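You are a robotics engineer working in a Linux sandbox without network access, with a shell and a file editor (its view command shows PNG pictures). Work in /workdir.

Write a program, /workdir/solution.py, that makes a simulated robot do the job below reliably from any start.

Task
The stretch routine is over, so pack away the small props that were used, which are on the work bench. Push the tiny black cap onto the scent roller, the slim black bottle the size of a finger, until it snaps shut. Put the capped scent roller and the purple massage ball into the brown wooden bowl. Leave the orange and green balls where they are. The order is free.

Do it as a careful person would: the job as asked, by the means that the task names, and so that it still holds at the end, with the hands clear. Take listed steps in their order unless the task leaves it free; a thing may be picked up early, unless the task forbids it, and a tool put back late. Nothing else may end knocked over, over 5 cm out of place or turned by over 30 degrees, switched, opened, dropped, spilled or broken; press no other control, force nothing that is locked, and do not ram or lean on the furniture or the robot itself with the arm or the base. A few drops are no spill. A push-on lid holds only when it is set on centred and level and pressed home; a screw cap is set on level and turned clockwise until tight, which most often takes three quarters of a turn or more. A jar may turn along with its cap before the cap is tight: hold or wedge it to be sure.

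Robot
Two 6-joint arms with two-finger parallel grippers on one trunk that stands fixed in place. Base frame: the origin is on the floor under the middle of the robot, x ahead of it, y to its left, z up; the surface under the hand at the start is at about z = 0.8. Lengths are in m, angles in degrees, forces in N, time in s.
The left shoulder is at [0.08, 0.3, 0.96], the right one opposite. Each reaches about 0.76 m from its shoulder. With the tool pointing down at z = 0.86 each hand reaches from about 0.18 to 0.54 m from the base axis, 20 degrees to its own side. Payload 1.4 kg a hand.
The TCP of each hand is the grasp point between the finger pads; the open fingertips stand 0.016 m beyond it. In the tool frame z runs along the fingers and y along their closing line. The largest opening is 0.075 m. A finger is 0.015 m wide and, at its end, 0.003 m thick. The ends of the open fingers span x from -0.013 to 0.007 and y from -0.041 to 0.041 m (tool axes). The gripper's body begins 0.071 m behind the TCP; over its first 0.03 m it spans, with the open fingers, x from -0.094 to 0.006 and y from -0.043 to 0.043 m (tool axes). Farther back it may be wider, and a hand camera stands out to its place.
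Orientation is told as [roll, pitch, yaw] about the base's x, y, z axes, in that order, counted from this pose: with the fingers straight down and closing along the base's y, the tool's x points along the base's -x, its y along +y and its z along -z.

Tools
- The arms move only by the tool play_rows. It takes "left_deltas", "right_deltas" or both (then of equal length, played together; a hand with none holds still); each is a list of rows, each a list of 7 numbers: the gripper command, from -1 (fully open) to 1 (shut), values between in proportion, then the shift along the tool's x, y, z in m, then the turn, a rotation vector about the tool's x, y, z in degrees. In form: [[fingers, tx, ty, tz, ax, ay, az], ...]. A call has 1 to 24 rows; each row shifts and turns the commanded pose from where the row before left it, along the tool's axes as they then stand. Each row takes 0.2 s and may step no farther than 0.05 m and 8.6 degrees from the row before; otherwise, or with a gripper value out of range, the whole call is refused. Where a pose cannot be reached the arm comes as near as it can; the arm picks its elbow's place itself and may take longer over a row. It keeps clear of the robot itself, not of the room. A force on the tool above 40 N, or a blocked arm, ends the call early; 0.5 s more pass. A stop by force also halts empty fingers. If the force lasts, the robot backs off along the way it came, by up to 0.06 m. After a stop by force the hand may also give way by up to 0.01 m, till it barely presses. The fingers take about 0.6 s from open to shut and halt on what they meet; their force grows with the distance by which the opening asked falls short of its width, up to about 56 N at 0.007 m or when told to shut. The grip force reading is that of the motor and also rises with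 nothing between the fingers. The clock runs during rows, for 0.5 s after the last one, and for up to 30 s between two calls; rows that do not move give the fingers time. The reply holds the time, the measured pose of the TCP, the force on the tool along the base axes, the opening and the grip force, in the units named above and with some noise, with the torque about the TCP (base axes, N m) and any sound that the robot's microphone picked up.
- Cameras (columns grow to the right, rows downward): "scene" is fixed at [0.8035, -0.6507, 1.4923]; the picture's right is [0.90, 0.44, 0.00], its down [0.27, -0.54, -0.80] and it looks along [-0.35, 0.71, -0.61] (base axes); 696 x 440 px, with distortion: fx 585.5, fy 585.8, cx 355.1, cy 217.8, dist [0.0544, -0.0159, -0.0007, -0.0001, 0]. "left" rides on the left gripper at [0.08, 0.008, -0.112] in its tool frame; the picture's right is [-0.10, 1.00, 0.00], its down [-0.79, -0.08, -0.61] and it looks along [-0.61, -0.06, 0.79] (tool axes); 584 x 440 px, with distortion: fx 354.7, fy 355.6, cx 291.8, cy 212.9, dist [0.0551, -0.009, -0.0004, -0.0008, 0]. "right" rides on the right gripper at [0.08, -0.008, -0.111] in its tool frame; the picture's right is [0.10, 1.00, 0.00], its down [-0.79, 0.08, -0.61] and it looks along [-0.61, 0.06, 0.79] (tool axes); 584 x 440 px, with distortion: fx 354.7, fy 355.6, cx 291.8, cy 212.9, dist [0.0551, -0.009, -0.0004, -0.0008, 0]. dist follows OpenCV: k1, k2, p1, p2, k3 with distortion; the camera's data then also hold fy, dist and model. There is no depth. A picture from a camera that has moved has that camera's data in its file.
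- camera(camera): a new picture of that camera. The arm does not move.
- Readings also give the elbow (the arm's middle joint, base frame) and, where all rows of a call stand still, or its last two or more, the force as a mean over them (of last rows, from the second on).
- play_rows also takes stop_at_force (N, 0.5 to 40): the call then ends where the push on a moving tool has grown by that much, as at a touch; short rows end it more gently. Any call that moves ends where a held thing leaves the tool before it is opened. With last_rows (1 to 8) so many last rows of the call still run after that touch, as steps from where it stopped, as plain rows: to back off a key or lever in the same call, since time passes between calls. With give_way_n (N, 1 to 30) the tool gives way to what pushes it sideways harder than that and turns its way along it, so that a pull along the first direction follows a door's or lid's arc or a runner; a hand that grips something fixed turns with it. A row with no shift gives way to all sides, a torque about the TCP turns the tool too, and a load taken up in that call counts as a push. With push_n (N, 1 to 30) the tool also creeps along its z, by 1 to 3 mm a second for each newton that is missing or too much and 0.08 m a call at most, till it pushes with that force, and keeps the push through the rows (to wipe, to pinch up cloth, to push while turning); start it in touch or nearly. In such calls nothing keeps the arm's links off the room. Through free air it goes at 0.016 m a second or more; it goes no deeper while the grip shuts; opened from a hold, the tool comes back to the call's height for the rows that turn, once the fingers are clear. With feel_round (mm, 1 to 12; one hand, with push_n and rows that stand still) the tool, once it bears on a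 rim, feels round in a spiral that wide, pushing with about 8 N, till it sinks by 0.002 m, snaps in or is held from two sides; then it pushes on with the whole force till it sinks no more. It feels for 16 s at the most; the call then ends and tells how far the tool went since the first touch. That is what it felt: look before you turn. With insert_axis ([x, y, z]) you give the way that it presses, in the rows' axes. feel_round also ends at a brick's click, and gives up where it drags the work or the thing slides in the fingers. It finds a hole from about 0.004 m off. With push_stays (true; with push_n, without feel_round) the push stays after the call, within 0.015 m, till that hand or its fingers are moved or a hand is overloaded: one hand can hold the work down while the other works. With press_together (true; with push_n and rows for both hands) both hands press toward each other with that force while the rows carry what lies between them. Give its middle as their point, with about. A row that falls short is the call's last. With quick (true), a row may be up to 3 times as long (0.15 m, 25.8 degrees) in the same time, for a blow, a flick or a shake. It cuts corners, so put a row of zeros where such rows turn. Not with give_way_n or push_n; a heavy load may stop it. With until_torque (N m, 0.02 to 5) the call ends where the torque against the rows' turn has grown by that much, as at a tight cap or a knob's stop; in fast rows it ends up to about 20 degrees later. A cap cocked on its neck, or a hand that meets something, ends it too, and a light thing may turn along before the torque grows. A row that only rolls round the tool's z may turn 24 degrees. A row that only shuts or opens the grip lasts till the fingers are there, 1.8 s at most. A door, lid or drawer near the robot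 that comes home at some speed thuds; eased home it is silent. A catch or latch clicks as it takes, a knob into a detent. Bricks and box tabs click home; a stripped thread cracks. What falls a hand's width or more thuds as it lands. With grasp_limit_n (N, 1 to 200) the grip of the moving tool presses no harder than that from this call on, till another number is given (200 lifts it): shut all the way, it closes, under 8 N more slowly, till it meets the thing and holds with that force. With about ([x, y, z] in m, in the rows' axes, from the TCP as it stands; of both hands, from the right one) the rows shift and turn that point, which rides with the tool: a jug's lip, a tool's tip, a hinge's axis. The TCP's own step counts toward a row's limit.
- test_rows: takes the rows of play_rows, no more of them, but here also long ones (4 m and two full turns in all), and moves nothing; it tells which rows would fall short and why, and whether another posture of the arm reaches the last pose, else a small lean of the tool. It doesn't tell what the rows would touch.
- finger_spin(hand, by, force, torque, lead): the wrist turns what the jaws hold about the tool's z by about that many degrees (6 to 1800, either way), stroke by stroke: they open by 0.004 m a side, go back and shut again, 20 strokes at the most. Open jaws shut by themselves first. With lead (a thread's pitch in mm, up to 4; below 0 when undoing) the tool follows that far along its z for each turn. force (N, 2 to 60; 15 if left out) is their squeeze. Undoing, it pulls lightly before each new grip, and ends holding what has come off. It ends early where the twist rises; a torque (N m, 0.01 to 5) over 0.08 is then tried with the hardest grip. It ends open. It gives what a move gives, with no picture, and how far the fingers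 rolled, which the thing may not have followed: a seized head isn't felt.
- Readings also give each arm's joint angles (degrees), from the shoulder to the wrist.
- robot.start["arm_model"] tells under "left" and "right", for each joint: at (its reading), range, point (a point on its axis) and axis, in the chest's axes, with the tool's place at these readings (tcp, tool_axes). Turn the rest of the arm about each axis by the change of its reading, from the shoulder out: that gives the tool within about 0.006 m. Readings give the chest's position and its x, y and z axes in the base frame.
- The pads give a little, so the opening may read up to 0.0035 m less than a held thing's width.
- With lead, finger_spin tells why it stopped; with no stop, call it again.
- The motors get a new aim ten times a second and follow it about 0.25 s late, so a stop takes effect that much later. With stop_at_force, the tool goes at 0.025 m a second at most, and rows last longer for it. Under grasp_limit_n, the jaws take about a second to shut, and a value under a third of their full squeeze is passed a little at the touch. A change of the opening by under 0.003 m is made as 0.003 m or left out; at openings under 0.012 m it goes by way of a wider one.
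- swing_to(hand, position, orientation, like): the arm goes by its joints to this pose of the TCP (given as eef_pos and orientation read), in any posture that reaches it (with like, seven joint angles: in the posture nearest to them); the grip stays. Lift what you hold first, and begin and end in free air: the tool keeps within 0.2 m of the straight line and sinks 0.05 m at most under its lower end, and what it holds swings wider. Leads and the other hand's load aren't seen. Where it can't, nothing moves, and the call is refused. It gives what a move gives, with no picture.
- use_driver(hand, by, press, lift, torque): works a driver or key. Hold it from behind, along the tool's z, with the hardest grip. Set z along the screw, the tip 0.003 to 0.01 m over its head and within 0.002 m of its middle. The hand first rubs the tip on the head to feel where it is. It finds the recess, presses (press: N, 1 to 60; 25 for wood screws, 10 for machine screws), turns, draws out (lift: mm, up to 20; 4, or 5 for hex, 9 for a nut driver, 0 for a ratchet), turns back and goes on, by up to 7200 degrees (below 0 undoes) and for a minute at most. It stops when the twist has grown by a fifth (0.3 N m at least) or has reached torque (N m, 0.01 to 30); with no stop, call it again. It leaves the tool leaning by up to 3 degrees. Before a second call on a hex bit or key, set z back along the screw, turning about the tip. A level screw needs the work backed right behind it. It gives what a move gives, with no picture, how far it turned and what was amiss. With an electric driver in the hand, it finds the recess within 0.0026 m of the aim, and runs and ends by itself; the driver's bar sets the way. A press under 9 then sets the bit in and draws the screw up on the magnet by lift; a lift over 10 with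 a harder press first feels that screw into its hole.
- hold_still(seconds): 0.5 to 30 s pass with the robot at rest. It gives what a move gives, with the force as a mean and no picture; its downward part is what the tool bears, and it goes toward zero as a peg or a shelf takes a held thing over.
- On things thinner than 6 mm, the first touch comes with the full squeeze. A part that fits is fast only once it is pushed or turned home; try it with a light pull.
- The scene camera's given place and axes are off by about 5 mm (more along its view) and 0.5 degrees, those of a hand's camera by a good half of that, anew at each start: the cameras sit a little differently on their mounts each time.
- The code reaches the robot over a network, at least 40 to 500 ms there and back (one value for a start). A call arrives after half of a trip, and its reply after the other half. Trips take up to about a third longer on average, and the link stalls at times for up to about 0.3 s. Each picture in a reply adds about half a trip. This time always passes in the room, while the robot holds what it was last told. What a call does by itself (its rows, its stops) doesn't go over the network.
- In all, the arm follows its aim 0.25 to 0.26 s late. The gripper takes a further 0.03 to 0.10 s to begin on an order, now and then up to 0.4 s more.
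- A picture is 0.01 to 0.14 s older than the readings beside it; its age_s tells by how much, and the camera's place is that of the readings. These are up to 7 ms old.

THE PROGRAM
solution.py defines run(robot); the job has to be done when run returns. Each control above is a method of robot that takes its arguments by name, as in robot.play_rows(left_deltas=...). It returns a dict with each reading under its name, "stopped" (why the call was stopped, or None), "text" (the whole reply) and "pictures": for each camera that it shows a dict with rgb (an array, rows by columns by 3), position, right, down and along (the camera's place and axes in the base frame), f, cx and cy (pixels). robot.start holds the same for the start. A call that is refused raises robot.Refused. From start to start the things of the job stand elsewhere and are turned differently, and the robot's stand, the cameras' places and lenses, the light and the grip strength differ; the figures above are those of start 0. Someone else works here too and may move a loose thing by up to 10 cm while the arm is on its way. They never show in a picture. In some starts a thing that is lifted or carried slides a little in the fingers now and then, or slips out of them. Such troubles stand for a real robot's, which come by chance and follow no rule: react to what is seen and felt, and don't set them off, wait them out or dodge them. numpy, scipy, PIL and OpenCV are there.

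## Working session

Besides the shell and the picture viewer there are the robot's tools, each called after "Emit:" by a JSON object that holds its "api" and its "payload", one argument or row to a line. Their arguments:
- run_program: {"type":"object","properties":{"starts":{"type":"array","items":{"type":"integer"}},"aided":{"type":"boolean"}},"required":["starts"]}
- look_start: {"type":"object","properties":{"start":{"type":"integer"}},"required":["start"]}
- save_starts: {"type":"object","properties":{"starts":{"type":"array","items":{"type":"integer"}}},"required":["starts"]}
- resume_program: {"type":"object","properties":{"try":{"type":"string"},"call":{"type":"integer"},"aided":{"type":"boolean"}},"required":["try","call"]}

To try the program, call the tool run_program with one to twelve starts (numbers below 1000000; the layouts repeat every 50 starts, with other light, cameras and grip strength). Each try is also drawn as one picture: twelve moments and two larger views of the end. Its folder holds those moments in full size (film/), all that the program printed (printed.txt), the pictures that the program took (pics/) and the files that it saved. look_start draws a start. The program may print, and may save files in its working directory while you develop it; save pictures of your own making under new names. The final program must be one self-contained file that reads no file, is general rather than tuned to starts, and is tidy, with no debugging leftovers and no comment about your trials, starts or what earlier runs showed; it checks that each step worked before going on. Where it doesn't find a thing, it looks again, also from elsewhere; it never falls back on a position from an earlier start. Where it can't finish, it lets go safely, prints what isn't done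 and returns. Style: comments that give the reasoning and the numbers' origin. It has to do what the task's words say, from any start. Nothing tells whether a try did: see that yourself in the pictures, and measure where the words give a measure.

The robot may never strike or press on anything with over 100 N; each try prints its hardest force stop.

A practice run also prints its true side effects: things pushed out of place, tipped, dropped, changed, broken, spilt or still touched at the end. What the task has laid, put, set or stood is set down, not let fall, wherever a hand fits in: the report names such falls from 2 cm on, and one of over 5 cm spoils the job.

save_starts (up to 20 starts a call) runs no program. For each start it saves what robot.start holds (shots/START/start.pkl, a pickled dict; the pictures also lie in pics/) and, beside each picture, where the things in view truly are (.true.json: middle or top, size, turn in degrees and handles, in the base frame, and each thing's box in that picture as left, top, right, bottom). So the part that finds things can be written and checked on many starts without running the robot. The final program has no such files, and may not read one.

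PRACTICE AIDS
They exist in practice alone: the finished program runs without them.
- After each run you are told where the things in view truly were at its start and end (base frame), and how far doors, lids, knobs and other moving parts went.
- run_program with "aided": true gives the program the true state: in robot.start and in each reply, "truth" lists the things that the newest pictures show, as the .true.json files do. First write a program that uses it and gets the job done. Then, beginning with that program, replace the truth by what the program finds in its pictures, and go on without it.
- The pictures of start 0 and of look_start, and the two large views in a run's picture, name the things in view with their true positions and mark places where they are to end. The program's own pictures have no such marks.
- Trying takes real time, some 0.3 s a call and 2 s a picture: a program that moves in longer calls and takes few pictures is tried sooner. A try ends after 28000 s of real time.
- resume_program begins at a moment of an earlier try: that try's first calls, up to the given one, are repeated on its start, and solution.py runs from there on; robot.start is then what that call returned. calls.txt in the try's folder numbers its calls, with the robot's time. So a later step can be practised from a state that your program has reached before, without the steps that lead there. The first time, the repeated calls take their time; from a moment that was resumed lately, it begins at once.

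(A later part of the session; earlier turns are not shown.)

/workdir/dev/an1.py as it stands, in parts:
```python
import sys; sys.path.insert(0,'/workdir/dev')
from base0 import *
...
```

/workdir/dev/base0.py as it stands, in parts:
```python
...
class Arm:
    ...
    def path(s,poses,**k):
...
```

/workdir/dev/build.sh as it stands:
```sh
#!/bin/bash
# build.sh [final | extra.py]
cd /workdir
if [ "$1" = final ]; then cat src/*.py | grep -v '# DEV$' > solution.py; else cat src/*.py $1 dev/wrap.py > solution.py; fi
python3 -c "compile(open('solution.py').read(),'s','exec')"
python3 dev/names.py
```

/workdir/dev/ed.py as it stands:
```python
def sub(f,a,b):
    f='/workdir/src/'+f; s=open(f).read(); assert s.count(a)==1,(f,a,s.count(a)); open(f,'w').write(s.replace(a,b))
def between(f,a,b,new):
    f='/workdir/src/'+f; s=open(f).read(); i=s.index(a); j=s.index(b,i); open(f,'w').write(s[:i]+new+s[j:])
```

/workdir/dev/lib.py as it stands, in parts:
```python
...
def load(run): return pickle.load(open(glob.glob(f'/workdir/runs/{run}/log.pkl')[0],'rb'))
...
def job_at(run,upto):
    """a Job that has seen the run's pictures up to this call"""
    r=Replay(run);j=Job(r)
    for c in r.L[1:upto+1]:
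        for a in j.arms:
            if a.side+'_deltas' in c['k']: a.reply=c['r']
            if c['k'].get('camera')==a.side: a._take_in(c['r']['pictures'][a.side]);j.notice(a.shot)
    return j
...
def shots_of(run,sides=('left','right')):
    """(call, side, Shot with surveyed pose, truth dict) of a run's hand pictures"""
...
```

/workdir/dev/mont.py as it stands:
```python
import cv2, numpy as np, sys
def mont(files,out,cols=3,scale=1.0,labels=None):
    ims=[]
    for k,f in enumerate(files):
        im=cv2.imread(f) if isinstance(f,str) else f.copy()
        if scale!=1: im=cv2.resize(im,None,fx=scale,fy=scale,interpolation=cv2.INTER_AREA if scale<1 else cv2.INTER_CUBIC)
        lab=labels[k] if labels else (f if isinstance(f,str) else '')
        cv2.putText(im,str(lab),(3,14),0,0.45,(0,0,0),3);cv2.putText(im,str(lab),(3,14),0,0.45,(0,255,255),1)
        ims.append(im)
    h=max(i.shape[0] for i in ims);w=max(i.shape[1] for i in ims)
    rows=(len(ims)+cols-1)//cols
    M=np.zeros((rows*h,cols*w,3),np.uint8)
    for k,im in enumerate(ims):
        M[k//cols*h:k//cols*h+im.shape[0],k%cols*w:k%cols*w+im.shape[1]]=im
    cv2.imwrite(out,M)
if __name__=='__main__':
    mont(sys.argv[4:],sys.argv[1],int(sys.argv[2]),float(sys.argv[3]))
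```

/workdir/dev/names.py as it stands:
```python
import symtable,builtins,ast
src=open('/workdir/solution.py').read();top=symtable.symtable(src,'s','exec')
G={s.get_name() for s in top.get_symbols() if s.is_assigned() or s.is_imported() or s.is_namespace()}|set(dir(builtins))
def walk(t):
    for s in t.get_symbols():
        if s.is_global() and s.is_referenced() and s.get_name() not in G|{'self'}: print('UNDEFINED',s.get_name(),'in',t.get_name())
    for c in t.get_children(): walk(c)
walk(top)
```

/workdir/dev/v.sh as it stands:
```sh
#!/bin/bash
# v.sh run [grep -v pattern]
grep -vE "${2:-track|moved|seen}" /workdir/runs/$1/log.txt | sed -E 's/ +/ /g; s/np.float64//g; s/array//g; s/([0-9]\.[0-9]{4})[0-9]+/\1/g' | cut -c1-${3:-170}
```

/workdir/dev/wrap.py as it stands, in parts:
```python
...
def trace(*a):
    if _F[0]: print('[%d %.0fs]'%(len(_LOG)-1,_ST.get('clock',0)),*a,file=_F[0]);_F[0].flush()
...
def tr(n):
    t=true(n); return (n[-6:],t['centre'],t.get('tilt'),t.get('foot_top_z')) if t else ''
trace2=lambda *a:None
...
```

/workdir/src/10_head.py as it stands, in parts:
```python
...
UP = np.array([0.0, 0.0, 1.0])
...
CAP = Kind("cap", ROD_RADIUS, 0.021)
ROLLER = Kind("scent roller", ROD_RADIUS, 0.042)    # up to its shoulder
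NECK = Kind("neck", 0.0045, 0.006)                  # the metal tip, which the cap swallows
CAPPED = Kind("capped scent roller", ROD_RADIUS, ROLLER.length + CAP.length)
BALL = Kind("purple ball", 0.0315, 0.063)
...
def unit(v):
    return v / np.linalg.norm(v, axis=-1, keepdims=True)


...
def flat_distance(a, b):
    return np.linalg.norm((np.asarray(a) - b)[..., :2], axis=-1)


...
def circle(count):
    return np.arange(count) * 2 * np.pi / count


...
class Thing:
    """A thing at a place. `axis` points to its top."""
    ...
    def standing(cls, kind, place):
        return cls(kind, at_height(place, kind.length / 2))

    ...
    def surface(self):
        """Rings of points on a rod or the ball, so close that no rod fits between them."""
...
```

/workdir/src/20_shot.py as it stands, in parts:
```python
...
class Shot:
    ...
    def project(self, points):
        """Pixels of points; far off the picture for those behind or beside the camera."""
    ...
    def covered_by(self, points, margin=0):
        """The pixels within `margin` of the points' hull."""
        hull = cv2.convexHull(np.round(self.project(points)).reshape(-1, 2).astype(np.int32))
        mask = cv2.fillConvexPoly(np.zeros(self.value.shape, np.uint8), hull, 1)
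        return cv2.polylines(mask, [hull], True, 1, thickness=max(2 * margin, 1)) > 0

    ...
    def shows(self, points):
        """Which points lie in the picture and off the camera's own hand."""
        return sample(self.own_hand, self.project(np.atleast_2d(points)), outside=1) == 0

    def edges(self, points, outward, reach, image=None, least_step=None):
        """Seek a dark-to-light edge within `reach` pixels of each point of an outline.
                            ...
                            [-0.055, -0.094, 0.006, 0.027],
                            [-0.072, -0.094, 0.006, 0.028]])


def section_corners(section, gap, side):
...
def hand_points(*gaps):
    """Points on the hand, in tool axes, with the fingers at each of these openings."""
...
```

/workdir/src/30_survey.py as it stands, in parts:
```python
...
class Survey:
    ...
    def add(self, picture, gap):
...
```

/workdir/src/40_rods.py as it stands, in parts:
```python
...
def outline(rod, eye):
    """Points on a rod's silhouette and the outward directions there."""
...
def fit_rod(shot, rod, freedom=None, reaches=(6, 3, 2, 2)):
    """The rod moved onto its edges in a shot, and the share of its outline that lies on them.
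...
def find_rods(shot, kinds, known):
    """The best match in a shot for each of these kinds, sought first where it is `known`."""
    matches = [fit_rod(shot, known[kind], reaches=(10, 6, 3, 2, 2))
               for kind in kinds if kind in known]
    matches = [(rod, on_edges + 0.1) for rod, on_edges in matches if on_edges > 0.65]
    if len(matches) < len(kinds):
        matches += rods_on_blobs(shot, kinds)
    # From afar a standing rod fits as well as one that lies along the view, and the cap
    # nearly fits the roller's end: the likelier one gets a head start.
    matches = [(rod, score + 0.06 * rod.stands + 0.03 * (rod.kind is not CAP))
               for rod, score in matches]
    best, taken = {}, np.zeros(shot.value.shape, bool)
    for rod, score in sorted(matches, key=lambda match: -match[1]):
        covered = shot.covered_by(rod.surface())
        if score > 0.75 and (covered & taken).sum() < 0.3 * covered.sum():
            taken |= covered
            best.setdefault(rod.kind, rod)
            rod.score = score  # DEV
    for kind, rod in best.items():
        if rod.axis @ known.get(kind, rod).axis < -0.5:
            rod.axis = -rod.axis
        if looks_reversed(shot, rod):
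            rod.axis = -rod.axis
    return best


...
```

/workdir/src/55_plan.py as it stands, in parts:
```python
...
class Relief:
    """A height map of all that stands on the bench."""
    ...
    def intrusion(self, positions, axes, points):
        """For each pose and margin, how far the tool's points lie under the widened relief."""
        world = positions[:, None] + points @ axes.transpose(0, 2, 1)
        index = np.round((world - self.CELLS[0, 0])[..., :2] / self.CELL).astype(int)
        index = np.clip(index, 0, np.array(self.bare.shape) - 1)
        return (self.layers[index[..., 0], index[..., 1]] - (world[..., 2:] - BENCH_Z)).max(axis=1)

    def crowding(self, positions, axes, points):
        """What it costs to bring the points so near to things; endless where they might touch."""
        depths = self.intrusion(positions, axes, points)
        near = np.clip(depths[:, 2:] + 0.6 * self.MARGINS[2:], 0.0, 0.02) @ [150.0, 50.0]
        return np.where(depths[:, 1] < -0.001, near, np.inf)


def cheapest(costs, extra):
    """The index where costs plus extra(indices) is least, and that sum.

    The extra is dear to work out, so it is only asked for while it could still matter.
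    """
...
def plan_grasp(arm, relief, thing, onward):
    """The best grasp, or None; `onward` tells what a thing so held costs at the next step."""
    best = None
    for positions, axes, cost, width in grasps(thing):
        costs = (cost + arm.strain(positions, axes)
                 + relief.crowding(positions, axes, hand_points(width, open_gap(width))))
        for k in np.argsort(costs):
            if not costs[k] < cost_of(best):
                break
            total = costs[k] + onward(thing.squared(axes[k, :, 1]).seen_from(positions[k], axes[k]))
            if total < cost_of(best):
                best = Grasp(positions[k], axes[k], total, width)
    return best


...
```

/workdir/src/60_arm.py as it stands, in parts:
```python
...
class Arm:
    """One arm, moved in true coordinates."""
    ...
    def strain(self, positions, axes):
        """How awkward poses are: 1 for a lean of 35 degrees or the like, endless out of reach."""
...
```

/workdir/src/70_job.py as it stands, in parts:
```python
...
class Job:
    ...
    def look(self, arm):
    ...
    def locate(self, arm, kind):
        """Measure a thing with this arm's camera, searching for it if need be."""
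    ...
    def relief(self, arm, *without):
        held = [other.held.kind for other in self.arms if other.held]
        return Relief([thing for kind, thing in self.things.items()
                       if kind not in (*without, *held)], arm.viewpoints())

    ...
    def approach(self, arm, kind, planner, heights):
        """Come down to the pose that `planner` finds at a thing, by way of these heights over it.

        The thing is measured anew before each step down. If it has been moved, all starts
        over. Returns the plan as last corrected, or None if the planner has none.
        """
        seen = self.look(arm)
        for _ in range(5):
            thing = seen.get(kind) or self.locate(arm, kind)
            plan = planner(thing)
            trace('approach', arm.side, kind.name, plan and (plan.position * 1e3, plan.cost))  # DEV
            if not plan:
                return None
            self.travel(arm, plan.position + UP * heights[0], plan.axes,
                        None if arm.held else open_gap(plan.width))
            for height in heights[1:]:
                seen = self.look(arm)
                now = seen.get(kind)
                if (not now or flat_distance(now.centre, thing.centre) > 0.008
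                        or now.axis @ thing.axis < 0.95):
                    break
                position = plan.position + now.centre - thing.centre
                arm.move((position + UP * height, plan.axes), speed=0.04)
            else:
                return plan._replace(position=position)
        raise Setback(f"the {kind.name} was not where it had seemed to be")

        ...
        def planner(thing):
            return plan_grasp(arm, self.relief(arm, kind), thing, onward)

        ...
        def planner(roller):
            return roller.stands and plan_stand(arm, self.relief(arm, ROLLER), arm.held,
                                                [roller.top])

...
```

View /tmp/m.png

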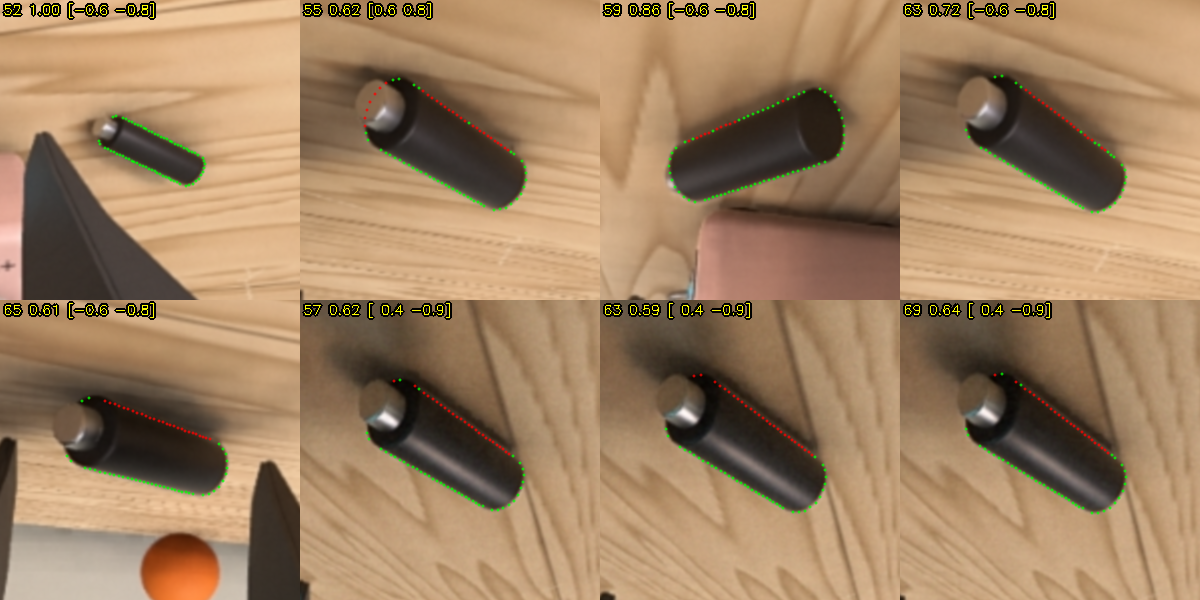

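```bash
cd /workdir/dev; cat > /tmp/e.py <<'E'
import sys;sys.path.insert(0,'/workdir/dev')
from ed import *
sub('40_rods.py','''    matches = [(rod, on_edges + 0.1) for rod, on_edges in matches if on_edges > 0.65]
''','''    # Less will do for a rod that is where it was; lying, it may lose a side in its own shadow.
    matches = [(rod, on_edges + (0.1 if rod.stands else 0.25)) for rod, on_edges in matches]
    matches = [(rod, score) for rod, score in matches if score > 0.75]
''')
E
python3 /tmp/e.py; cat > t36.py <<'E'
from lib import *
R=[]
for name,ax,last in (('025_start6',[-.6,-.8,0],100),('025_start12',[.4,-.9,0],100),('025_start0',None,90),('020_start0',None,999),('015_start0',None,999),('015_start6',None,999)):
  prev={};done=[]
  try: it=list(shots_of(name,('right',)))
  except Exception as e: print(name,e);continue
  for k,side,s,T in it:
    if k>last or T.get('scent roller',UP)[2]>.81: continue
    f=find_rods(s,[ROLLER,CAP],prev);prev|=f
    if ROLLER not in f or f[ROLLER].stands or any(np.linalg.norm(s.origin-o)<.01 for o in done): continue
    done.append(s.origin);rod=f[ROLLER];view=s.origin-rod.centre;o=[]
    if ax is None: ax=rod.axis
    for way in (1,-1):
        face=way*rod.axis*np.sign(rod.axis@ax)
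        neck=Thing(NECK,rod.centre+face*(ROLLER.length+NECK.length)/2,face);m=s.covered_by(neck.surface())&(s.own_hand==0)
        if face@view<0: m&=~s.covered_by(rod.surface(),1)
        y=s.yellow[m&(s.value>.4*s.wood_value)]
        o.append('f%5.2f n%4d'%(unit(view)@face,len(y))+(' y %5.2f %5.2f'%tuple(np.percentile(y,[5,25])) if len(y)>10 else ' '*14))
    print(name[-6:],k,'d%.2f'%np.linalg.norm(view),' | '.join(o))
E
python3 t36.py
```

```text
start6 27 d0.50 f 0.92 n  74 y  0.38  0.40 | f-0.92 n   0              
start6 44 d0.30 f 0.36 n 110 y -0.27 -0.22 | f-0.36 n  45 y -0.02 -0.01
start6 46 d0.33 f 0.25 n 111 y -0.27 -0.23 | f-0.25 n   0              
start6 50 d0.31 f 0.18 n 134 y -0.27 -0.23 | f-0.18 n  71 y -0.06 -0.04
start6 52 d0.32 f 0.57 n 122 y -0.27 -0.20 | f-0.57 n  36 y -0.04 -0.03
start6 55 d0.16 f 0.75 n 471 y -0.26 -0.14 | f-0.75 n  19 y -0.02 -0.01
start6 59 d0.17 f-0.71 n  44 y -0.20 -0.14 | f 0.71 n 218 y -0.02 -0.01
start6 65 d0.16 f 0.79 n 398 y -0.22 -0.08 | f-0.79 n  24 y -0.07 -0.06
tart12 23 d0.33 f-0.47 n  71 y -0.30 -0.22 | f 0.47 n  83 y -0.00  0.03
tart12 44 d0.33 f-0.51 n   0               | f 0.51 n  94 y -0.01  0.02
tart12 46 d0.30 f-0.17 n  58 y -0.23 -0.17 | f 0.17 n 101 y -0.04 -0.02
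tart12 48 d0.33 f-0.39 n  43 y -0.17 -0.12 | f 0.39 n   0              
tart12 52 d0.31 f-0.41 n  52 y -0.20 -0.13 | f 0.41 n  78 y -0.05 -0.03
tart12 54 d0.32 f 0.06 n   0               | f-0.06 n  92 y -0.04 -0.02
tart12 57 d0.17 f 0.75 n 434 y -0.25 -0.18 | f-0.75 n  35 y -0.04 -0.03
tart12 95 d0.19 f 0.01 n 173 y -0.29 -0.26 | f-0.01 n 176 y -0.06 -0.04
tart12 97 d0.16 f 0.02 n 177 y -0.27 -0.24 | f-0.02 n 266 y -0.05 -0.04
start0 23 d0.33 f-0.18 n  83 y -0.24 -0.18 | f 0.18 n 148 y -0.04 -0.03
start0 43 d0.33 f-0.13 n  93 y -0.23 -0.17 | f 0.13 n 185 y -0.03 -0.01
start0 45 d0.30 f-0.38 n  41 y -0.19 -0.14 | f 0.38 n  87 y -0.02  0.02
start0 47 d0.33 f-0.28 n   0               | f 0.28 n  96 y -0.01 -0.00
start0 51 d0.31 f-0.20 n  71 y -0.20 -0.15 | f 0.20 n 135 y -0.01  0.02
start0 53 d0.32 f-0.58 n  42 y -0.17 -0.11 | f 0.58 n  66 y -0.04 -0.02
start0 56 d0.18 f-0.61 n  53 y -0.12 -0.09 | f 0.61 n 226 y -0.02 -0.01
start0 58 d0.15 f-0.70 n  45 y -0.10 -0.06 | f 0.70 n 233 y  0.00  0.01
start0 62 d0.15 f-0.73 n  32 y -0.08 -0.06 | f 0.73 n 240 y -0.00  0.00
start0 75 d0.30 f-0.25 n  56 y -0.04 -0.02 | f 0.25 n 107 y -0.24 -0.19
start0 81 d0.31 f-0.01 n  81 y  0.00  0.02 | f 0.01 n 137 y -0.23 -0.19
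start0 83 d0.32 f-0.48 n  48 y -0.05 -0.04 | f 0.48 n 125 y -0.23 -0.17
start0 23 d0.33 f 0.07 n 110 y -0.23 -0.19 | f-0.07 n 112 y -0.04 -0.03
start0 36 d0.20 f 0.10 n 222 y -0.28 -0.23 | f-0.10 n 146 y -0.06 -0.03
start0 43 d0.26 f 0.66 n   0               | f-0.66 n  24 y -0.03 -0.01
start0 47 d0.24 f 0.12 n 154 y -0.27 -0.23 | f-0.12 n 203 y -0.03  0.00
start0 63 d0.21 f 0.12 n 189 y -0.27 -0.23 | f-0.12 n 275 y -0.04 -0.01
start0 67 d0.17 f-0.04 n 448 y -0.28 -0.21 | f 0.04 n   0              
start6 25 d0.26 f-0.04 n 149 y -0.28 -0.21 | f 0.04 n 290 y -0.04 -0.02
start6 27 d0.25 f-0.02 n 147 y -0.27 -0.20 | f 0.02 n 166 y -0.02 -0.01
start6 35 d0.20 f 0.07 n 217 y -0.28 -0.24 | f-0.07 n 306 y -0.02 -0.00
start6 39 d0.33 f-0.11 n   0               | f 0.11 n  98 y -0.03  0.00
start6 46 d0.23 f 0.07 n 162 y -0.27 -0.22 | f-0.07 n 203 y -0.01  0.02
start6 48 d0.20 f-0.07 n 285 y -0.27 -0.22 | f 0.07 n   0              
start6 62 d0.21 f 0.09 n 190 y -0.28 -0.25 | f-0.09 n 283 y  0.00  0.03
start6 66 d0.17 f-0.08 n 388 y -0.28 -0.23 | f 0.08 n   0              
```

```bash
cd /workdir/dev; cat > /tmp/e.py <<'E'
import sys;sys.path.insert(0,'/workdir/dev')
from ed import *
between('40_rods.py','        # The neck is about 0.2 less yellow','    return False\n\n','''        # Is the neck at the foot? Its greyest spots are 0.17 to 0.3 less yellow than the
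        # bench, those of shaded wood 0.07 at the most.
        neck = Thing(NECK, rod.foot - rod.axis * NECK.length / 2, rod.axis)
        yellow = shot.yellow[shot.covered_by(neck.surface()) & (shot.own_hand == 0)
                             & (shot.value > 0.4 * shot.wood_value)]
        return len(yellow) > 30 and np.percentile(yellow, 5) < -0.14
''')
E
python3 /tmp/e.py; tail -14 ../src/40_rods.py; cd ..; dev/v.sh 025_start0 'track|locate r|seen' 130 | sed -n '/PRELUDE/,$p' | sed -n 2,42p; python3 - <<'E'
import pickle
L=pickle.load(open('/workdir/runs/025_start0/log.pkl','rb'));p=None
for k,c in enumerate(L):
    for t in c['r'].get('truth') or []:
        if t['name']=='hold timer' and t['centre']!=p: p=t['centre'];print(k,p)
E
```

```text
        # Seen edge-on, either end looks closed.
        if face @ rod.axis > 0:
            return bore < 0.6 * rim
        return bore > 0.8 * rim and unit(view) @ face > 0.4
    if rod.kind is ROLLER and not rod.stands:
        # Is the neck at the foot? Its greyest spots are 0.17 to 0.3 less yellow than the
        # bench, those of shaded wood 0.07 at the most.
        neck = Thing(NECK, rod.foot - rod.axis * NECK.length / 2, rod.axis)
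        yellow = shot.yellow[shot.covered_by(neck.surface()) & (shot.own_hand == 0)
                             & (shot.value > 0.4 * shot.wood_value)]
        return len(yellow) > 30 and np.percentile(yellow, 5) < -0.14
    return False


[40 78s] ROUND ['cap', 'purple ball']
[42 84s] moved [ 0.4 -1.3 -0.2] q [26. 32. 73. 78. 89. -5.] F -0.8
[44 87s] moved [ 0.7 -1.6 -0.6] q [ 3. 32. 73. 77. 90. -4.] F 0.8
[46 89s] moved [ 0.6 -0.3 -0.3] q [18. 23. 86. 72. 89. -5.] F -0.3
[47 89s] relocate scent roller [ 0.45 -0.07 0.8 ]
[48 92s] moved [-1. 0.2 -1. ] q [ 3. 32. 74. 77. 89. -4.] F -2.0
[50 95s] moved [-1.5 -0.9 1. ] q [19. 32. 73. 77. 89. -5.] F -0.7
[52 99s] moved [ 0.2 0.7 -0. ] q [-13. 31. 74. 77. 90. -3.] F 2.2
[53 99s] approach right scent roller (([ 505.24, -279.59, 818.87]), (30.7927))
[54 103s] moved [ 1.6 -1.1 2.3] q [ 3. 40. 67. 65. 78. -52.] F 0.6
[55 106s] moved [ 0.7 -1.3 2.2] q [ 3. 41. 75. 55. 78. -52.] F 1.4
[57 109s] moved [ 0.3 -0.4 4.3] q [ 3. 43. 79. 50. 78. -53.] F 2.3
[59 111s] moved [0.9 0.3 6.3] q [ 3. 44. 79. 49. 78. -53.] F 2.9
[61 113s] closed 0.0129
[62 113s] held [ 3.49 -0.02 10.81] [-0.97 0. 0.26]
[62 113s] HELD true-est [0.7 3.2 0.2] tilt 90 90 z [0.799, 0.815] gap 0.0129 tied True
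[62 113s] lay fall 0.0034 1.3017
[63 116s] moved [-0.1 -0.5 -2.1] q [ 3. 43. 76. 54. 78. -53.] F -2.5
[65 124s] moved [0.4 0.1 0.3] q [ 28. 37. 87. 52. 97. 108.] F -1.0
[66 125s] moved [ 0.1 -0.7 0.6] q [ 28. 37. 88. 51. 97. 108.] F 1.2
[67 125s] HELD true-est [-0.5 -3.3 -0.9] tilt 101 79 z [0.815, 0.839] gap 0.0129 tied True
[68 128s] moved [-1.4 -0.8 -2.5] q [ 28. 39. 88. 49. 97. 108.] F 0.4
[69 128s] HELD true-est [-0.7 -3.2 -0.9] tilt 100 80 z [0.8, 0.822] gap 0.0129 tied True
[70 130s] moved [ 1.3 -0.3 1.6] q [ 28. 39. 89. 48. 97. 108.] F -0.4
[71 130s] HELD true-est [ 0.1 -3.5 -0.8] tilt 100 80 z [0.799, 0.821] gap 0.0129 tied True
[71 130s] HELD true-est [ 0.1 -3.5 -0.8] tilt 100 80 z [0.799, 0.821] gap 0.0129 tied True
[73 135s] moved [ 0.2 -0.5 -0.3] q [ 28. 34. 78. 64. 97. 108.] F -1.9
[73 135s] ROUND ['cap', 'purple ball']
[74 140s] moved [0.7 0.4 2.9] q [30. 33. 70. 79. 89. -4.] F -1.7
[76 143s] moved [0.4 0.3 0.4] q [18. 23. 86. 73. 89. -5.] F -0.4
[77 143s] relocate scent roller [ 0.43 -0.05 0.8 ]
[78 146s] moved [-0.3 -1.5 -0.1] q [30. 32. 72. 78. 89. -5.] F -1.6
[80 149s] moved [-0.7 0.7 -0. ] q [46. 32. 73. 77. 89. -5.] F 0.2
[82 152s] moved [-0.2 -0.8 -1.9] q [14. 33. 73. 77. 89. -4.] F -2.1
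[83 152s] approach right scent roller (([448.92, -80.02, 817.47]), (8.0507))
[84 157s] moved [-0.7 -1.6 0.7] q [13. 53. 58. 81. 56. 69.] F 0.2
[85 160s] moved [-0.8 -0.3 0.9] q [13. 56. 64. 73. 56. 69.] F -0.9
[87 163s] moved [-0.5 0.2 -1.7] q [13. 53. 58. 81. 56. 69.] F -1.8
[88 167s] moved [-1.3 0.2 -0.8] q [30. 32. 73. 78. 89. -4.] F 0.1
[91 170s] moved [ 0.7 -1. -0.2] q [33. 43. 55. 84. 89. -5.] F -2.7
[92 170s] approach right scent roller (([ 511.58, -131.75, 817.47]), (11.5150))
0 [0.575, -0.345, 0.829]
59 [0.576, -0.346, 0.829]
```

```bash
cd /workdir/dev; cat > t37.py <<'E'
from lib import *
j=job_at('025_start0',53);a=j.arms[1];r=j.relief(a,ROLLER)
L=load('025_start0');t=[t for t in L[0]['r']['truth'] if t['name']=='hold timer'][0];print(t['size'],t['centre'],t.get('foot_top_z'))
P=pickle.load(open('/workdir/runs/025_start0/poses.pkl','rb'));pos,ax,gap=P[58][2:];hp=hand_points(gap);w=pos+hp@ax.T
im=cv2.applyColorMap(np.clip(r.layers[...,0]/.07*255,0,255).astype(np.uint8),cv2.COLORMAP_JET);im[r.bare&(r.layers[...,0]==0)]=200
S=4;im=cv2.resize(im,None,fx=S,fy=S,interpolation=0)
px=lambda p:tuple(((np.asarray(p)[:2]-Relief.CELLS[0,0,:2])/.002*S+S/2)[::-1].round().astype(int))
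c=np.array(t['centre']);h=np.array([t['size'][1],t['size'][0],0])/2;cv2.rectangle(im,px(c-h),px(c+h),(0,255,255),1)
for p,q in zip(w,hp):
    if p[2]<.885: cv2.putText(im,'%d'%((p[2]-.8)*1e3),px(p),0,.28,(0,120,0)) if q[0]<-.06 or q[0]>.05 else 0;cv2.circle(im,px(p),1,(0,0,0),-1)
x0,y0=px([.40,-.46]);mont([im[y0:y0+480,x0:x0+520].copy(),L[58]['r']['pictures']['right']['rgb'][...,::-1]],'/tmp/m.png',2,1)
E
python3 t37.py
```

```text
[0.13, 0.07, 0.058] [0.575, -0.345, 0.829] [0.8, 0.858]
```

View /tmp/m.png

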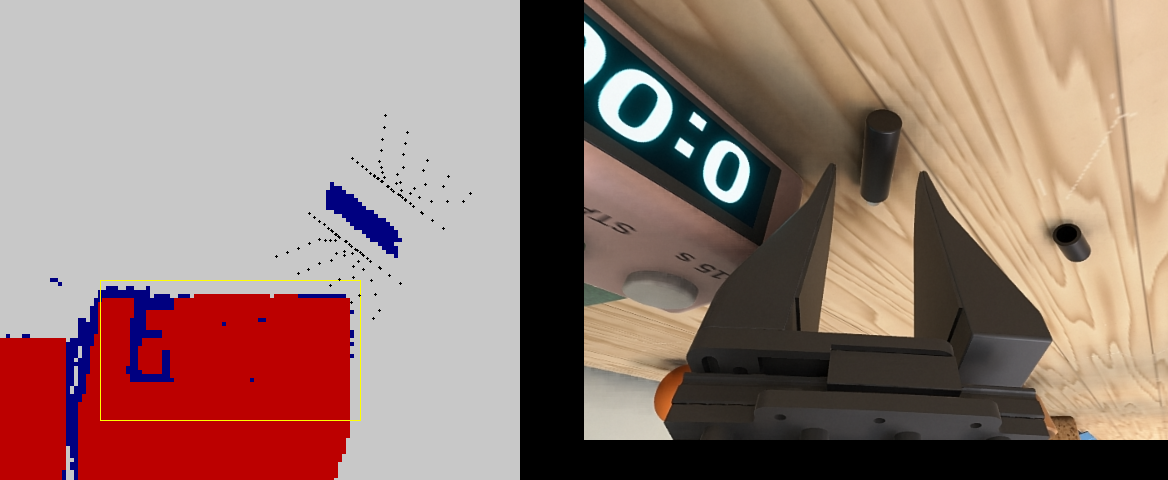

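```bash
cd /workdir; cat > dev/moves.py <<'E'
import pickle,sys,glob,numpy as np
# things that changed place while no gripper was shut on anything
for d in sorted(glob.glob('/workdir/runs/%s*/log.pkl'%sys.argv[1])):
    L=pickle.load(open(d,'rb'));p={};shut=-1;tcp={}
    for k,c in enumerate(L):
        for s in ('left','right'):
            if s+'_deltas' in c['k']:
                tcp=c['r'].get(s+'_eef_pos')
                if c['k'][s+'_deltas'][-1][0]>.99: shut=k+2
        for t in c['r'].get('truth') or []:
            n=t['name']
            if n not in('scent roller','roller cap','ball bowl','massage ball','hold timer') or (n=='massage ball' and t['centre'][0]>.74): continue
            if n in p and p[n][1]>shut and np.linalg.norm(np.subtract(t['centre'],p[n][0]))>.004: print(d.split('/')[-2],n,p[n],'->',t['centre'],k,'tcp',tcp)
            p[n]=(t['centre'],k)
E
python3 dev/moves.py 02 | cut -c1-170
```

```text
025_start0 scent roller ([0.445, -0.074, 0.807], 84) -> [0.511, -0.125, 0.807] 85 tcp [0.448, -0.0814, 0.8594]
```

```bash
cd /workdir; cat > dev/x_drop.py <<'E'


class _Dropper:
    """test harness: loses each kind of load once in mid-carry, with a real stop"""
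    def __init__(s, r): s.r = r; s.start = r.start; s.Refused = r.Refused; s.done = set(); s.arms = []
    def __getattr__(s, n): return getattr(s.r, n)
    def play_rows(s, **k):
        for a in s.arms:
            key = a.side + '_deltas'
            if key in k and a.held and a.held.kind not in s.done and len(k[key]) > 14 and np.abs(np.array(k[key])[:, 1:4]).sum() > .1:
                if a.held.kind is CAPPED and a.side == 'right': break
                s.done.add(a.held.kind); rows = k[key]; n = len(rows) // 3
                s.r.play_rows(**{key: rows[:n]})
                r = s.r.play_rows(**{key: rows[n:n + 3]}, stop_at_force=0.5)
                trace('DROP', a.held.kind.name, r['stopped'])
                s.r.play_rows(**{key: [[-1 if a.held.kind is BALL else .4, 0, 0, 0, 0, 0, 0]] * 4})
                r = dict(s.r.play_rows(**{key: [[1, 0, 0, 0, 0, 0, 0]] * 4})); r['stopped'] = 'test drop'
                return r
        return s.r.play_rows(**k)
_job_run = run
def run(robot):
    d = _Dropper(robot); init = Arm.__init__
    def spy(a, *x): init(a, *x); d.arms.append(a)
    Arm.__init__ = spy
    try: _job_run(d)
    finally: Arm.__init__ = init
E
dev/build.sh dev/x_drop.py
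```

```text
(no output)
```

Emit:
{"api": "run_program", "payload": {
  "starts": [7,14,4],
  "aided": true
}}

```text
start 7: the program ran to its end; ended at 739 s after 344 calls; force stops 0; side effects: massage ball purple was dropped, not set down; massage ball was let fall 6 cm into its place; picture: runs/026_start7/film.png
truly, at the start (base frame, m): scent roller middle [0.529, -0.092, 0.824], turned 83.0 degrees; massage ball middle [0.519, -0.023, 0.831], turned 154.0 degrees; ball bowl middle [0.552, 0.164, 0.828], turned 15.0 degrees; roller cap middle [0.45, -0.22, 0.81], turned 0.0 degrees; add key middle [0.581, -0.405, 0.859], slid to -0.0 (shut 0.0, open 0.002); start key middle [0.581, -0.445, 0.859], slid to -0.0 (shut 0.0, open 0.002); hold timer middle [0.575, -0.445, 0.829], turned -90.0 degrees; clear key middle [0.581, -0.485, 0.859], slid to -0.0 (shut 0.0, open 0.002); yoga block middle [0.665, 0.385, 0.838], turned -9.0 degrees; strap ring middle [0.547, -0.545, 0.802], turned 0.0 degrees; sponge middle [0.675, -0.425, 0.816]; mat spray trigger middle [0.76, -0.419, 0.98], turned to -0.0 degrees (shut 0.0, open 20.0); mat spray middle [0.79, -0.415, 0.912], turned 8.0 degrees
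truly, at the end (base frame, m): scent roller middle [0.541, 0.17, 0.813], turned 66.0 degrees; massage ball middle [0.527, 0.036, 0.831], turned 158.0 degrees; ball bowl middle [0.552, 0.164, 0.828], turned 15.0 degrees; start key middle [0.581, -0.445, 0.859], slid to -0.0 (shut 0.0, open 0.002); add key middle [0.581, -0.405, 0.859], slid to -0.0 (shut 0.0, open 0.002); clear key middle [0.581, -0.485, 0.859], slid to -0.0 (shut 0.0, open 0.002); hold timer middle [0.575, -0.445, 0.829], turned -90.0 degrees; strap ring middle [0.547, -0.545, 0.802], turned 0.0 degrees; yoga block middle [0.665, 0.385, 0.838], turned -9.0 degrees; sponge middle [0.675, -0.425, 0.816]; roller cap middle [0.568, 0.158, 0.813], turned 66.0 degrees
truly, parts that move: add key slides from 0 (shut) to 2 (open) mm: -0 at the start, -0 to -0 on the way, -0 at the end; start key slides from 0 (shut) to 2 (open) mm: -0 at the start, -0 to -0 on the way, -0 at the end; clear key slides from 0 (shut) to 2 (open) mm: -0 at the start, -0 to -0 on the way, -0 at the end; mat spray trigger turns from 0 (shut) to 20 (open) degrees: -0 at the start, -0 to -0 on the way, -0 at the end
Setback: the left arm stopped: test drop.
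Setback: the left arm stopped: test drop.
Setback: the purple ball was not where it had seemed to be.
Setback: the purple ball was not where it had seemed to be.
Setback: the purple ball was not where it had seemed to be.
Setback: the purple ball was not where it had seemed to be.
Setback: the purple ball was not where it had seemed to be.
Not done: the purple ball is not in the bowl.

start 14: the program ran to its end; ended at 339 s after 168 calls; force stops 0; side effects: none; picture: runs/026_start14/film.png
truly, at the start (base frame, m): scent roller middle [0.579, -0.116, 0.824], turned 50.0 degrees; massage ball middle [0.573, 0.018, 0.831], turned 84.0 degrees; ball bowl middle [0.614, 0.225, 0.828], turned -5.0 degrees; roller cap middle [0.45, -0.17, 0.81], turned 0.0 degrees; add key middle [0.581, -0.355, 0.859], slid to -0.0 (shut 0.0, open 0.002); start key middle [0.581, -0.395, 0.859], slid to -0.0 (shut 0.0, open 0.002); hold timer middle [0.575, -0.395, 0.829], turned -90.0 degrees; clear key middle [0.581, -0.435, 0.859], slid to -0.0 (shut 0.0, open 0.002); strap ring middle [0.547, -0.495, 0.802], turned 0.0 degrees; sponge middle [0.675, -0.375, 0.816]; yoga block middle [0.665, 0.435, 0.838], turned -9.0 degrees; mat spray trigger middle [0.76, -0.369, 0.98], turned to -0.0 degrees (shut 0.0, open 20.0); mat spray middle [0.79, -0.365, 0.912], turned 8.0 degrees; stretch strap middle [0.731, -0.549, 0.819], its own corners [[0.568, -0.515, 0.802], [0.761, -0.57, 0.801], [0.761, -0.57, 0.841], [0.568, -0.475, 0.802]], 21% lying open
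truly, at the end (base frame, m): scent roller middle [0.633, 0.22, 0.813], turned -166.0 degrees; massage ball middle [0.58, 0.228, 0.837], turned -78.0 degrees; ball bowl middle [0.614, 0.225, 0.828], turned -5.0 degrees; clear key middle [0.581, -0.435, 0.859], slid to -0.0 (shut 0.0, open 0.002); strap ring middle [0.547, -0.495, 0.802], turned 0.0 degrees; start key middle [0.581, -0.395, 0.859], slid to -0.0 (shut 0.0, open 0.002); hold timer middle [0.575, -0.395, 0.829], turned -90.0 degrees; add key middle [0.581, -0.355, 0.859], slid to -0.0 (shut 0.0, open 0.002); yoga block middle [0.665, 0.435, 0.838], turned -9.0 degrees; roller cap middle [0.626, 0.248, 0.813], turned -166.0 degrees; sponge middle [0.675, -0.375, 0.816]
truly, parts that move: add key slides from 0 (shut) to 2 (open) mm: -0 at the start, -0 to -0 on the way, -0 at the end; start key slides from 0 (shut) to 2 (open) mm: -0 at the start, -0 to -0 on the way, -0 at the end; clear key slides from 0 (shut) to 2 (open) mm: -0 at the start, -0 to -0 on the way, -0 at the end; mat spray trigger turns from 0 (shut) to 20 (open) degrees: -0 at the start, -0 to -0 on the way, -0 at the end
Setback: the left arm stopped: test drop.
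Setback: the left arm stopped: test drop.

start 4: the program ran to its end; ended at 497 s after 278 calls; force stops 0; side effects: none; picture: runs/026_start4/film.png
truly, at the start (base frame, m): scent roller middle [0.584, -0.17, 0.824], turned 0.0 degrees; massage ball middle [0.496, -0.034, 0.831], turned -21.0 degrees; ball bowl middle [0.584, 0.18, 0.828], turned 0.0 degrees; roller cap middle [0.65, -0.17, 0.81], turned 0.0 degrees; add key middle [0.781, -0.355, 0.859], slid to -0.0 (shut 0.0, open 0.002); hold timer middle [0.775, -0.395, 0.829], turned -90.0 degrees; start key middle [0.781, -0.395, 0.859], slid to -0.0 (shut 0.0, open 0.002); clear key middle [0.781, -0.435, 0.859], slid to -0.0 (shut 0.0, open 0.002)
truly, at the end (base frame, m): scent roller middle [0.589, 0.176, 0.813], turned 177.0 degrees; massage ball middle [0.559, 0.188, 0.837], turned -7.0 degrees; ball bowl middle [0.584, 0.18, 0.828], turned 0.0 degrees; roller cap middle [0.591, 0.205, 0.813], turned 177.0 degrees
truly, parts that move: add key slides from 0 (shut) to 2 (open) mm: -0 at the start, -0 to -0 on the way, -0 at the end; start key slides from 0 (shut) to 2 (open) mm: -0 at the start, -0 to -0 on the way, -0 at the end; clear key slides from 0 (shut) to 2 (open) mm: -0 at the start, -0 to -0 on the way, -0 at the end; middle bench drawer slides from 0 (shut) to 360 (open) mm: 0 at the start, 0 to 0 on the way, 0 at the end
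Setback: the left arm stopped: test drop.
Setback: the capped scent roller was not where it had seemed to be.
Setback: the capped scent roller was not where it had seemed to be.
Setback: the left arm stopped: test drop.
```

```bash
cd /workdir; dev/v.sh 026_start7 'track|locate|HELD' 130 | sed -n '/DROP purple/,$p' | head -22; echo; dev/v.sh 026_start4 'track|moved|locate|HELD' 130 | sed -n '/DROP capped/,$p' | head -14
```

```text
[139 252s] DROP purple ball stopped in row 1 (left hand): the force on the tool changed by as much as was asked; the commanded pos
[142 259s] SETBACK the left arm stopped: test drop
[142 259s] ROUND ['purple ball']
[144 262s] moved [-0.2 -0.4 -0. ] q [30. 50. 50. 55. 91. 4.] F 0.03
[145 265s] moved [-1.7 0.7 0.2] q [15. 43. 54. 82. 89. 0.] F 0.4
[146 265s] seen bowl[550. 165.] e[-2. 1.]; purple[530. 36.] e[ 3. -0.]; capped LYING[553. 166.] e[12. -4.];
[147 268s] moved [ 1.1 -1.9 1.2] q [29. 44. 52. 80. 89. 1.] F 0.1
[148 268s] seen bowl[550. 164.] e[-2. -0.]; purple[530. 35.] e[ 3. -1.]; capped LYING[554. 168.] e[13. -2.];
[148 268s] approach left purple ball (([529.61, 38.59, 827.81]), (4.9651))
[149 272s] moved [ 2.7 -1.3 1.9] q [ 23. 57. 39. 68. 58. -61.] F -1.0
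[150 274s] moved [-0.1 0.5 -1.1] q [ 23. 56. 43. 66. 57. -62.] F 1.3
[151 274s] seen purple[529. 38.] e[2. 2.];
[152 278s] moved [-0.2 0.3 -0.1] q [ 23. 56. 57. 52. 57. -62.] F 2.0
[153 278s] seen
[154 282s] moved [-1. 0.6 -4.6] q [ 23. 55. 44. 66. 57. -62.] F -1.5
[155 286s] moved [-0.9 -0.4 0.5] q [29. 43. 53. 80. 89. 1.] F -2.2
[156 286s] seen bowl[550. 164.] e[-2. -0.]; purple[530. 35.] e[ 3. -1.]; capped LYING[554. 168.] e[13. -2.];
[156 286s] approach left purple ball (([529.5 , 38.61, 827.81]), (5.0162))
[157 290s] moved [ 1.9 -0.3 1.2] q [ 23. 56. 41. 67. 58. -61.] F -1.0
[158 292s] moved [-0.5 -1. -4.3] q [ 23. 56. 44. 65. 57. -61.] F 1.6
[159 292s] seen purple[529. 38.] e[2. 2.];
[160 296s] moved [-1.2 -0.2 -0.4] q [ 23. 56. 57. 51. 57. -62.] F 1.0

[118 186s] DROP capped scent roller stopped in row 1 (left hand): the force on the tool changed by as much as was asked; the comma
[121 190s] SETBACK the left arm stopped: test drop
[121 190s] ROUND ['capped scent roller', 'purple ball']
[125 197s] seen bowl[582. 182.] e[-2. 2.]; purple[500. -36.] e[ 4. -2.];
[127 200s] seen purple[498. -35.] e[ 2. -1.]; capped[543. -93.] e[1. 1.];
[127 200s] approach left capped scent roller (([537.17, -87.58, 857.63]), (8.7975))
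[130 210s] seen capped[543. -93.] e[1. 1.];
[132 213s] seen purple[499. -32.] e[3. 2.];
[135 219s] seen purple[498. -35.] e[ 2. -1.]; capped[543. -93.] e[1. 1.];
[135 219s] approach left capped scent roller (([536.98, -87.24, 857.63]), (8.7917))
[138 224s] seen capped[544. -93.] e[2. 1.];
[140 227s] seen purple[499. -32.] e[3. 2.];
[143 233s] seen purple[498. -35.] e[ 2. -1.]; capped[543. -93.] e[1. 1.];
[143 233s] approach left capped scent roller (([537.03, -87.09, 857.63]), (8.7941))
```

```bash
cd /workdir/dev; cat >> lib.py <<'E'
def draw_fit(s,rod,size=440,scale=2):
    rod,on=fit_rod(s,rod,reaches=(10,6,3,2,2))
    pts,out=outline(rod,s.origin);nn,m,ff=s.edges(pts,out,2);sh=s.shows(pts)
    c=s.project(rod.centre).astype(int);im=cv2.resize(s.rgb[...,::-1],None,fx=scale,fy=scale)
    for p,g,h in zip(s.project(pts),ff&(abs(m)<1.5),sh): cv2.circle(im,tuple((scale*p+.5).round().astype(int)),1,(0,255,0) if g and h else (0,0,255) if h else (255,0,0),-1)
    return cv2.getRectSubPix(im,(size,size),tuple(map(float,scale*c))),on
E
cat > t38.py <<'E'
from lib import *
ims=[];labs=[]
for k,side,s,T in shots_of('026_start7',('left',)):
    if k==153:
        im=s.rgb[...,::-1].copy();p=cv2.morphologyEx(s.purple,cv2.MORPH_OPEN,np.ones((3,3)));cv2.drawContours(im,cv2.findContours(p,0,1)[0],-1,(0,255,0),1);ims.append(im);labs.append(k);break
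for k,side,s,T in shots_of('026_start4',('left',)):
    if k==132:
        im,on=draw_fit(s,Thing.standing(CAPPED,[.543,-.093]));ims.append(im);labs.append('%.2f'%on);break
mont(ims,'/tmp/m.png',2,1,labs)
E
python3 t38.py
```

```text
(no output)
```

View /tmp/m.png

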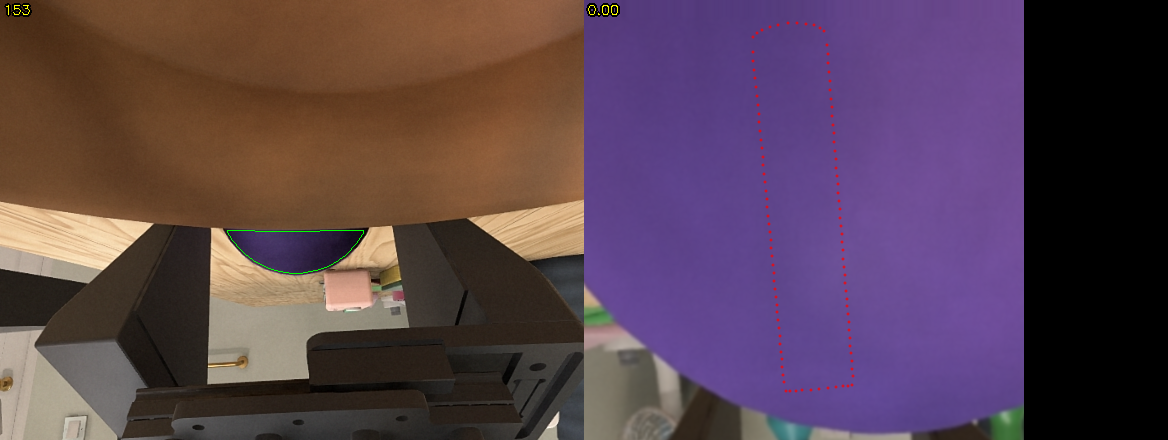

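```bash
cd /workdir/dev; cat > /tmp/e.py <<'E'
import sys;sys.path.insert(0,'/workdir/dev')
from ed import *
sub('55_plan.py','''        return np.where(depths[:, 1] < -0.001, near, np.inf)
''','''        return np.where(depths[:, 1] < -0.001, near, np.inf)

    def hides(self, positions, axes, point):
        """For each pose, whether something stands between the hand's camera and a point."""
        sight = np.linspace(CAMERA, ((point - positions)[:, None] @ axes)[:, 0], 20, axis=1)
        return self.intrusion(positions, axes, sight[:, :-2])[:, 1] > 0
''')
sub('55_plan.py','''        costs = (cost + arm.strain(positions, axes)
''','''        costs = (cost + arm.strain(positions, axes)
                 + 15 * relief.hides(positions, axes, thing.centre)
''')
sub('20_shot.py','''                            [-0.072, -0.094, 0.006, 0.028]])
''','''                            [-0.072, -0.094, 0.006, 0.028]])
CAMERA = np.array([0.08, 0.0, -0.112])
''')
between('70_job.py','''        seen = self.look(arm)
        for _ in range(5):''','''            plan = planner(thing)''','''        seen, before = self.look(arm), None
        for _ in range(5):
            thing = now = seen.get(kind) or self.locate(arm, kind)
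            # What had vanished and is found unmoved was only hidden, and may be so again.
            hidden = (before and kind not in seen
                      and flat_distance(thing.centre, before.centre) < 0.005)
            before = thing
''')
sub('70_job.py','''                now = seen.get(kind)
''','''                now = seen.get(kind, now if hidden else None)
''')
E
python3 /tmp/e.py; sed -i 's/len(k\[key\]) > 14 and np.abs(np.array(k\[key\])\[:, 1:4\]).sum() > .1:/len(k[key]) > 8 and np.linalg.norm((a.pose[1] @ np.array(k[key])[:, 1:4].sum(axis=0))[:2]) > .05:/' x_drop.py; grep -n "len(k" x_drop.py; cd ..; dev/build.sh dev/x_drop.py
```

```text
10:            if key in k and a.held and a.held.kind not in s.done and len(k[key]) > 8 and np.linalg.norm((a.pose[1] @ np.array(k[key])[:, 1:4].sum(axis=0))[:2]) > .05:
```

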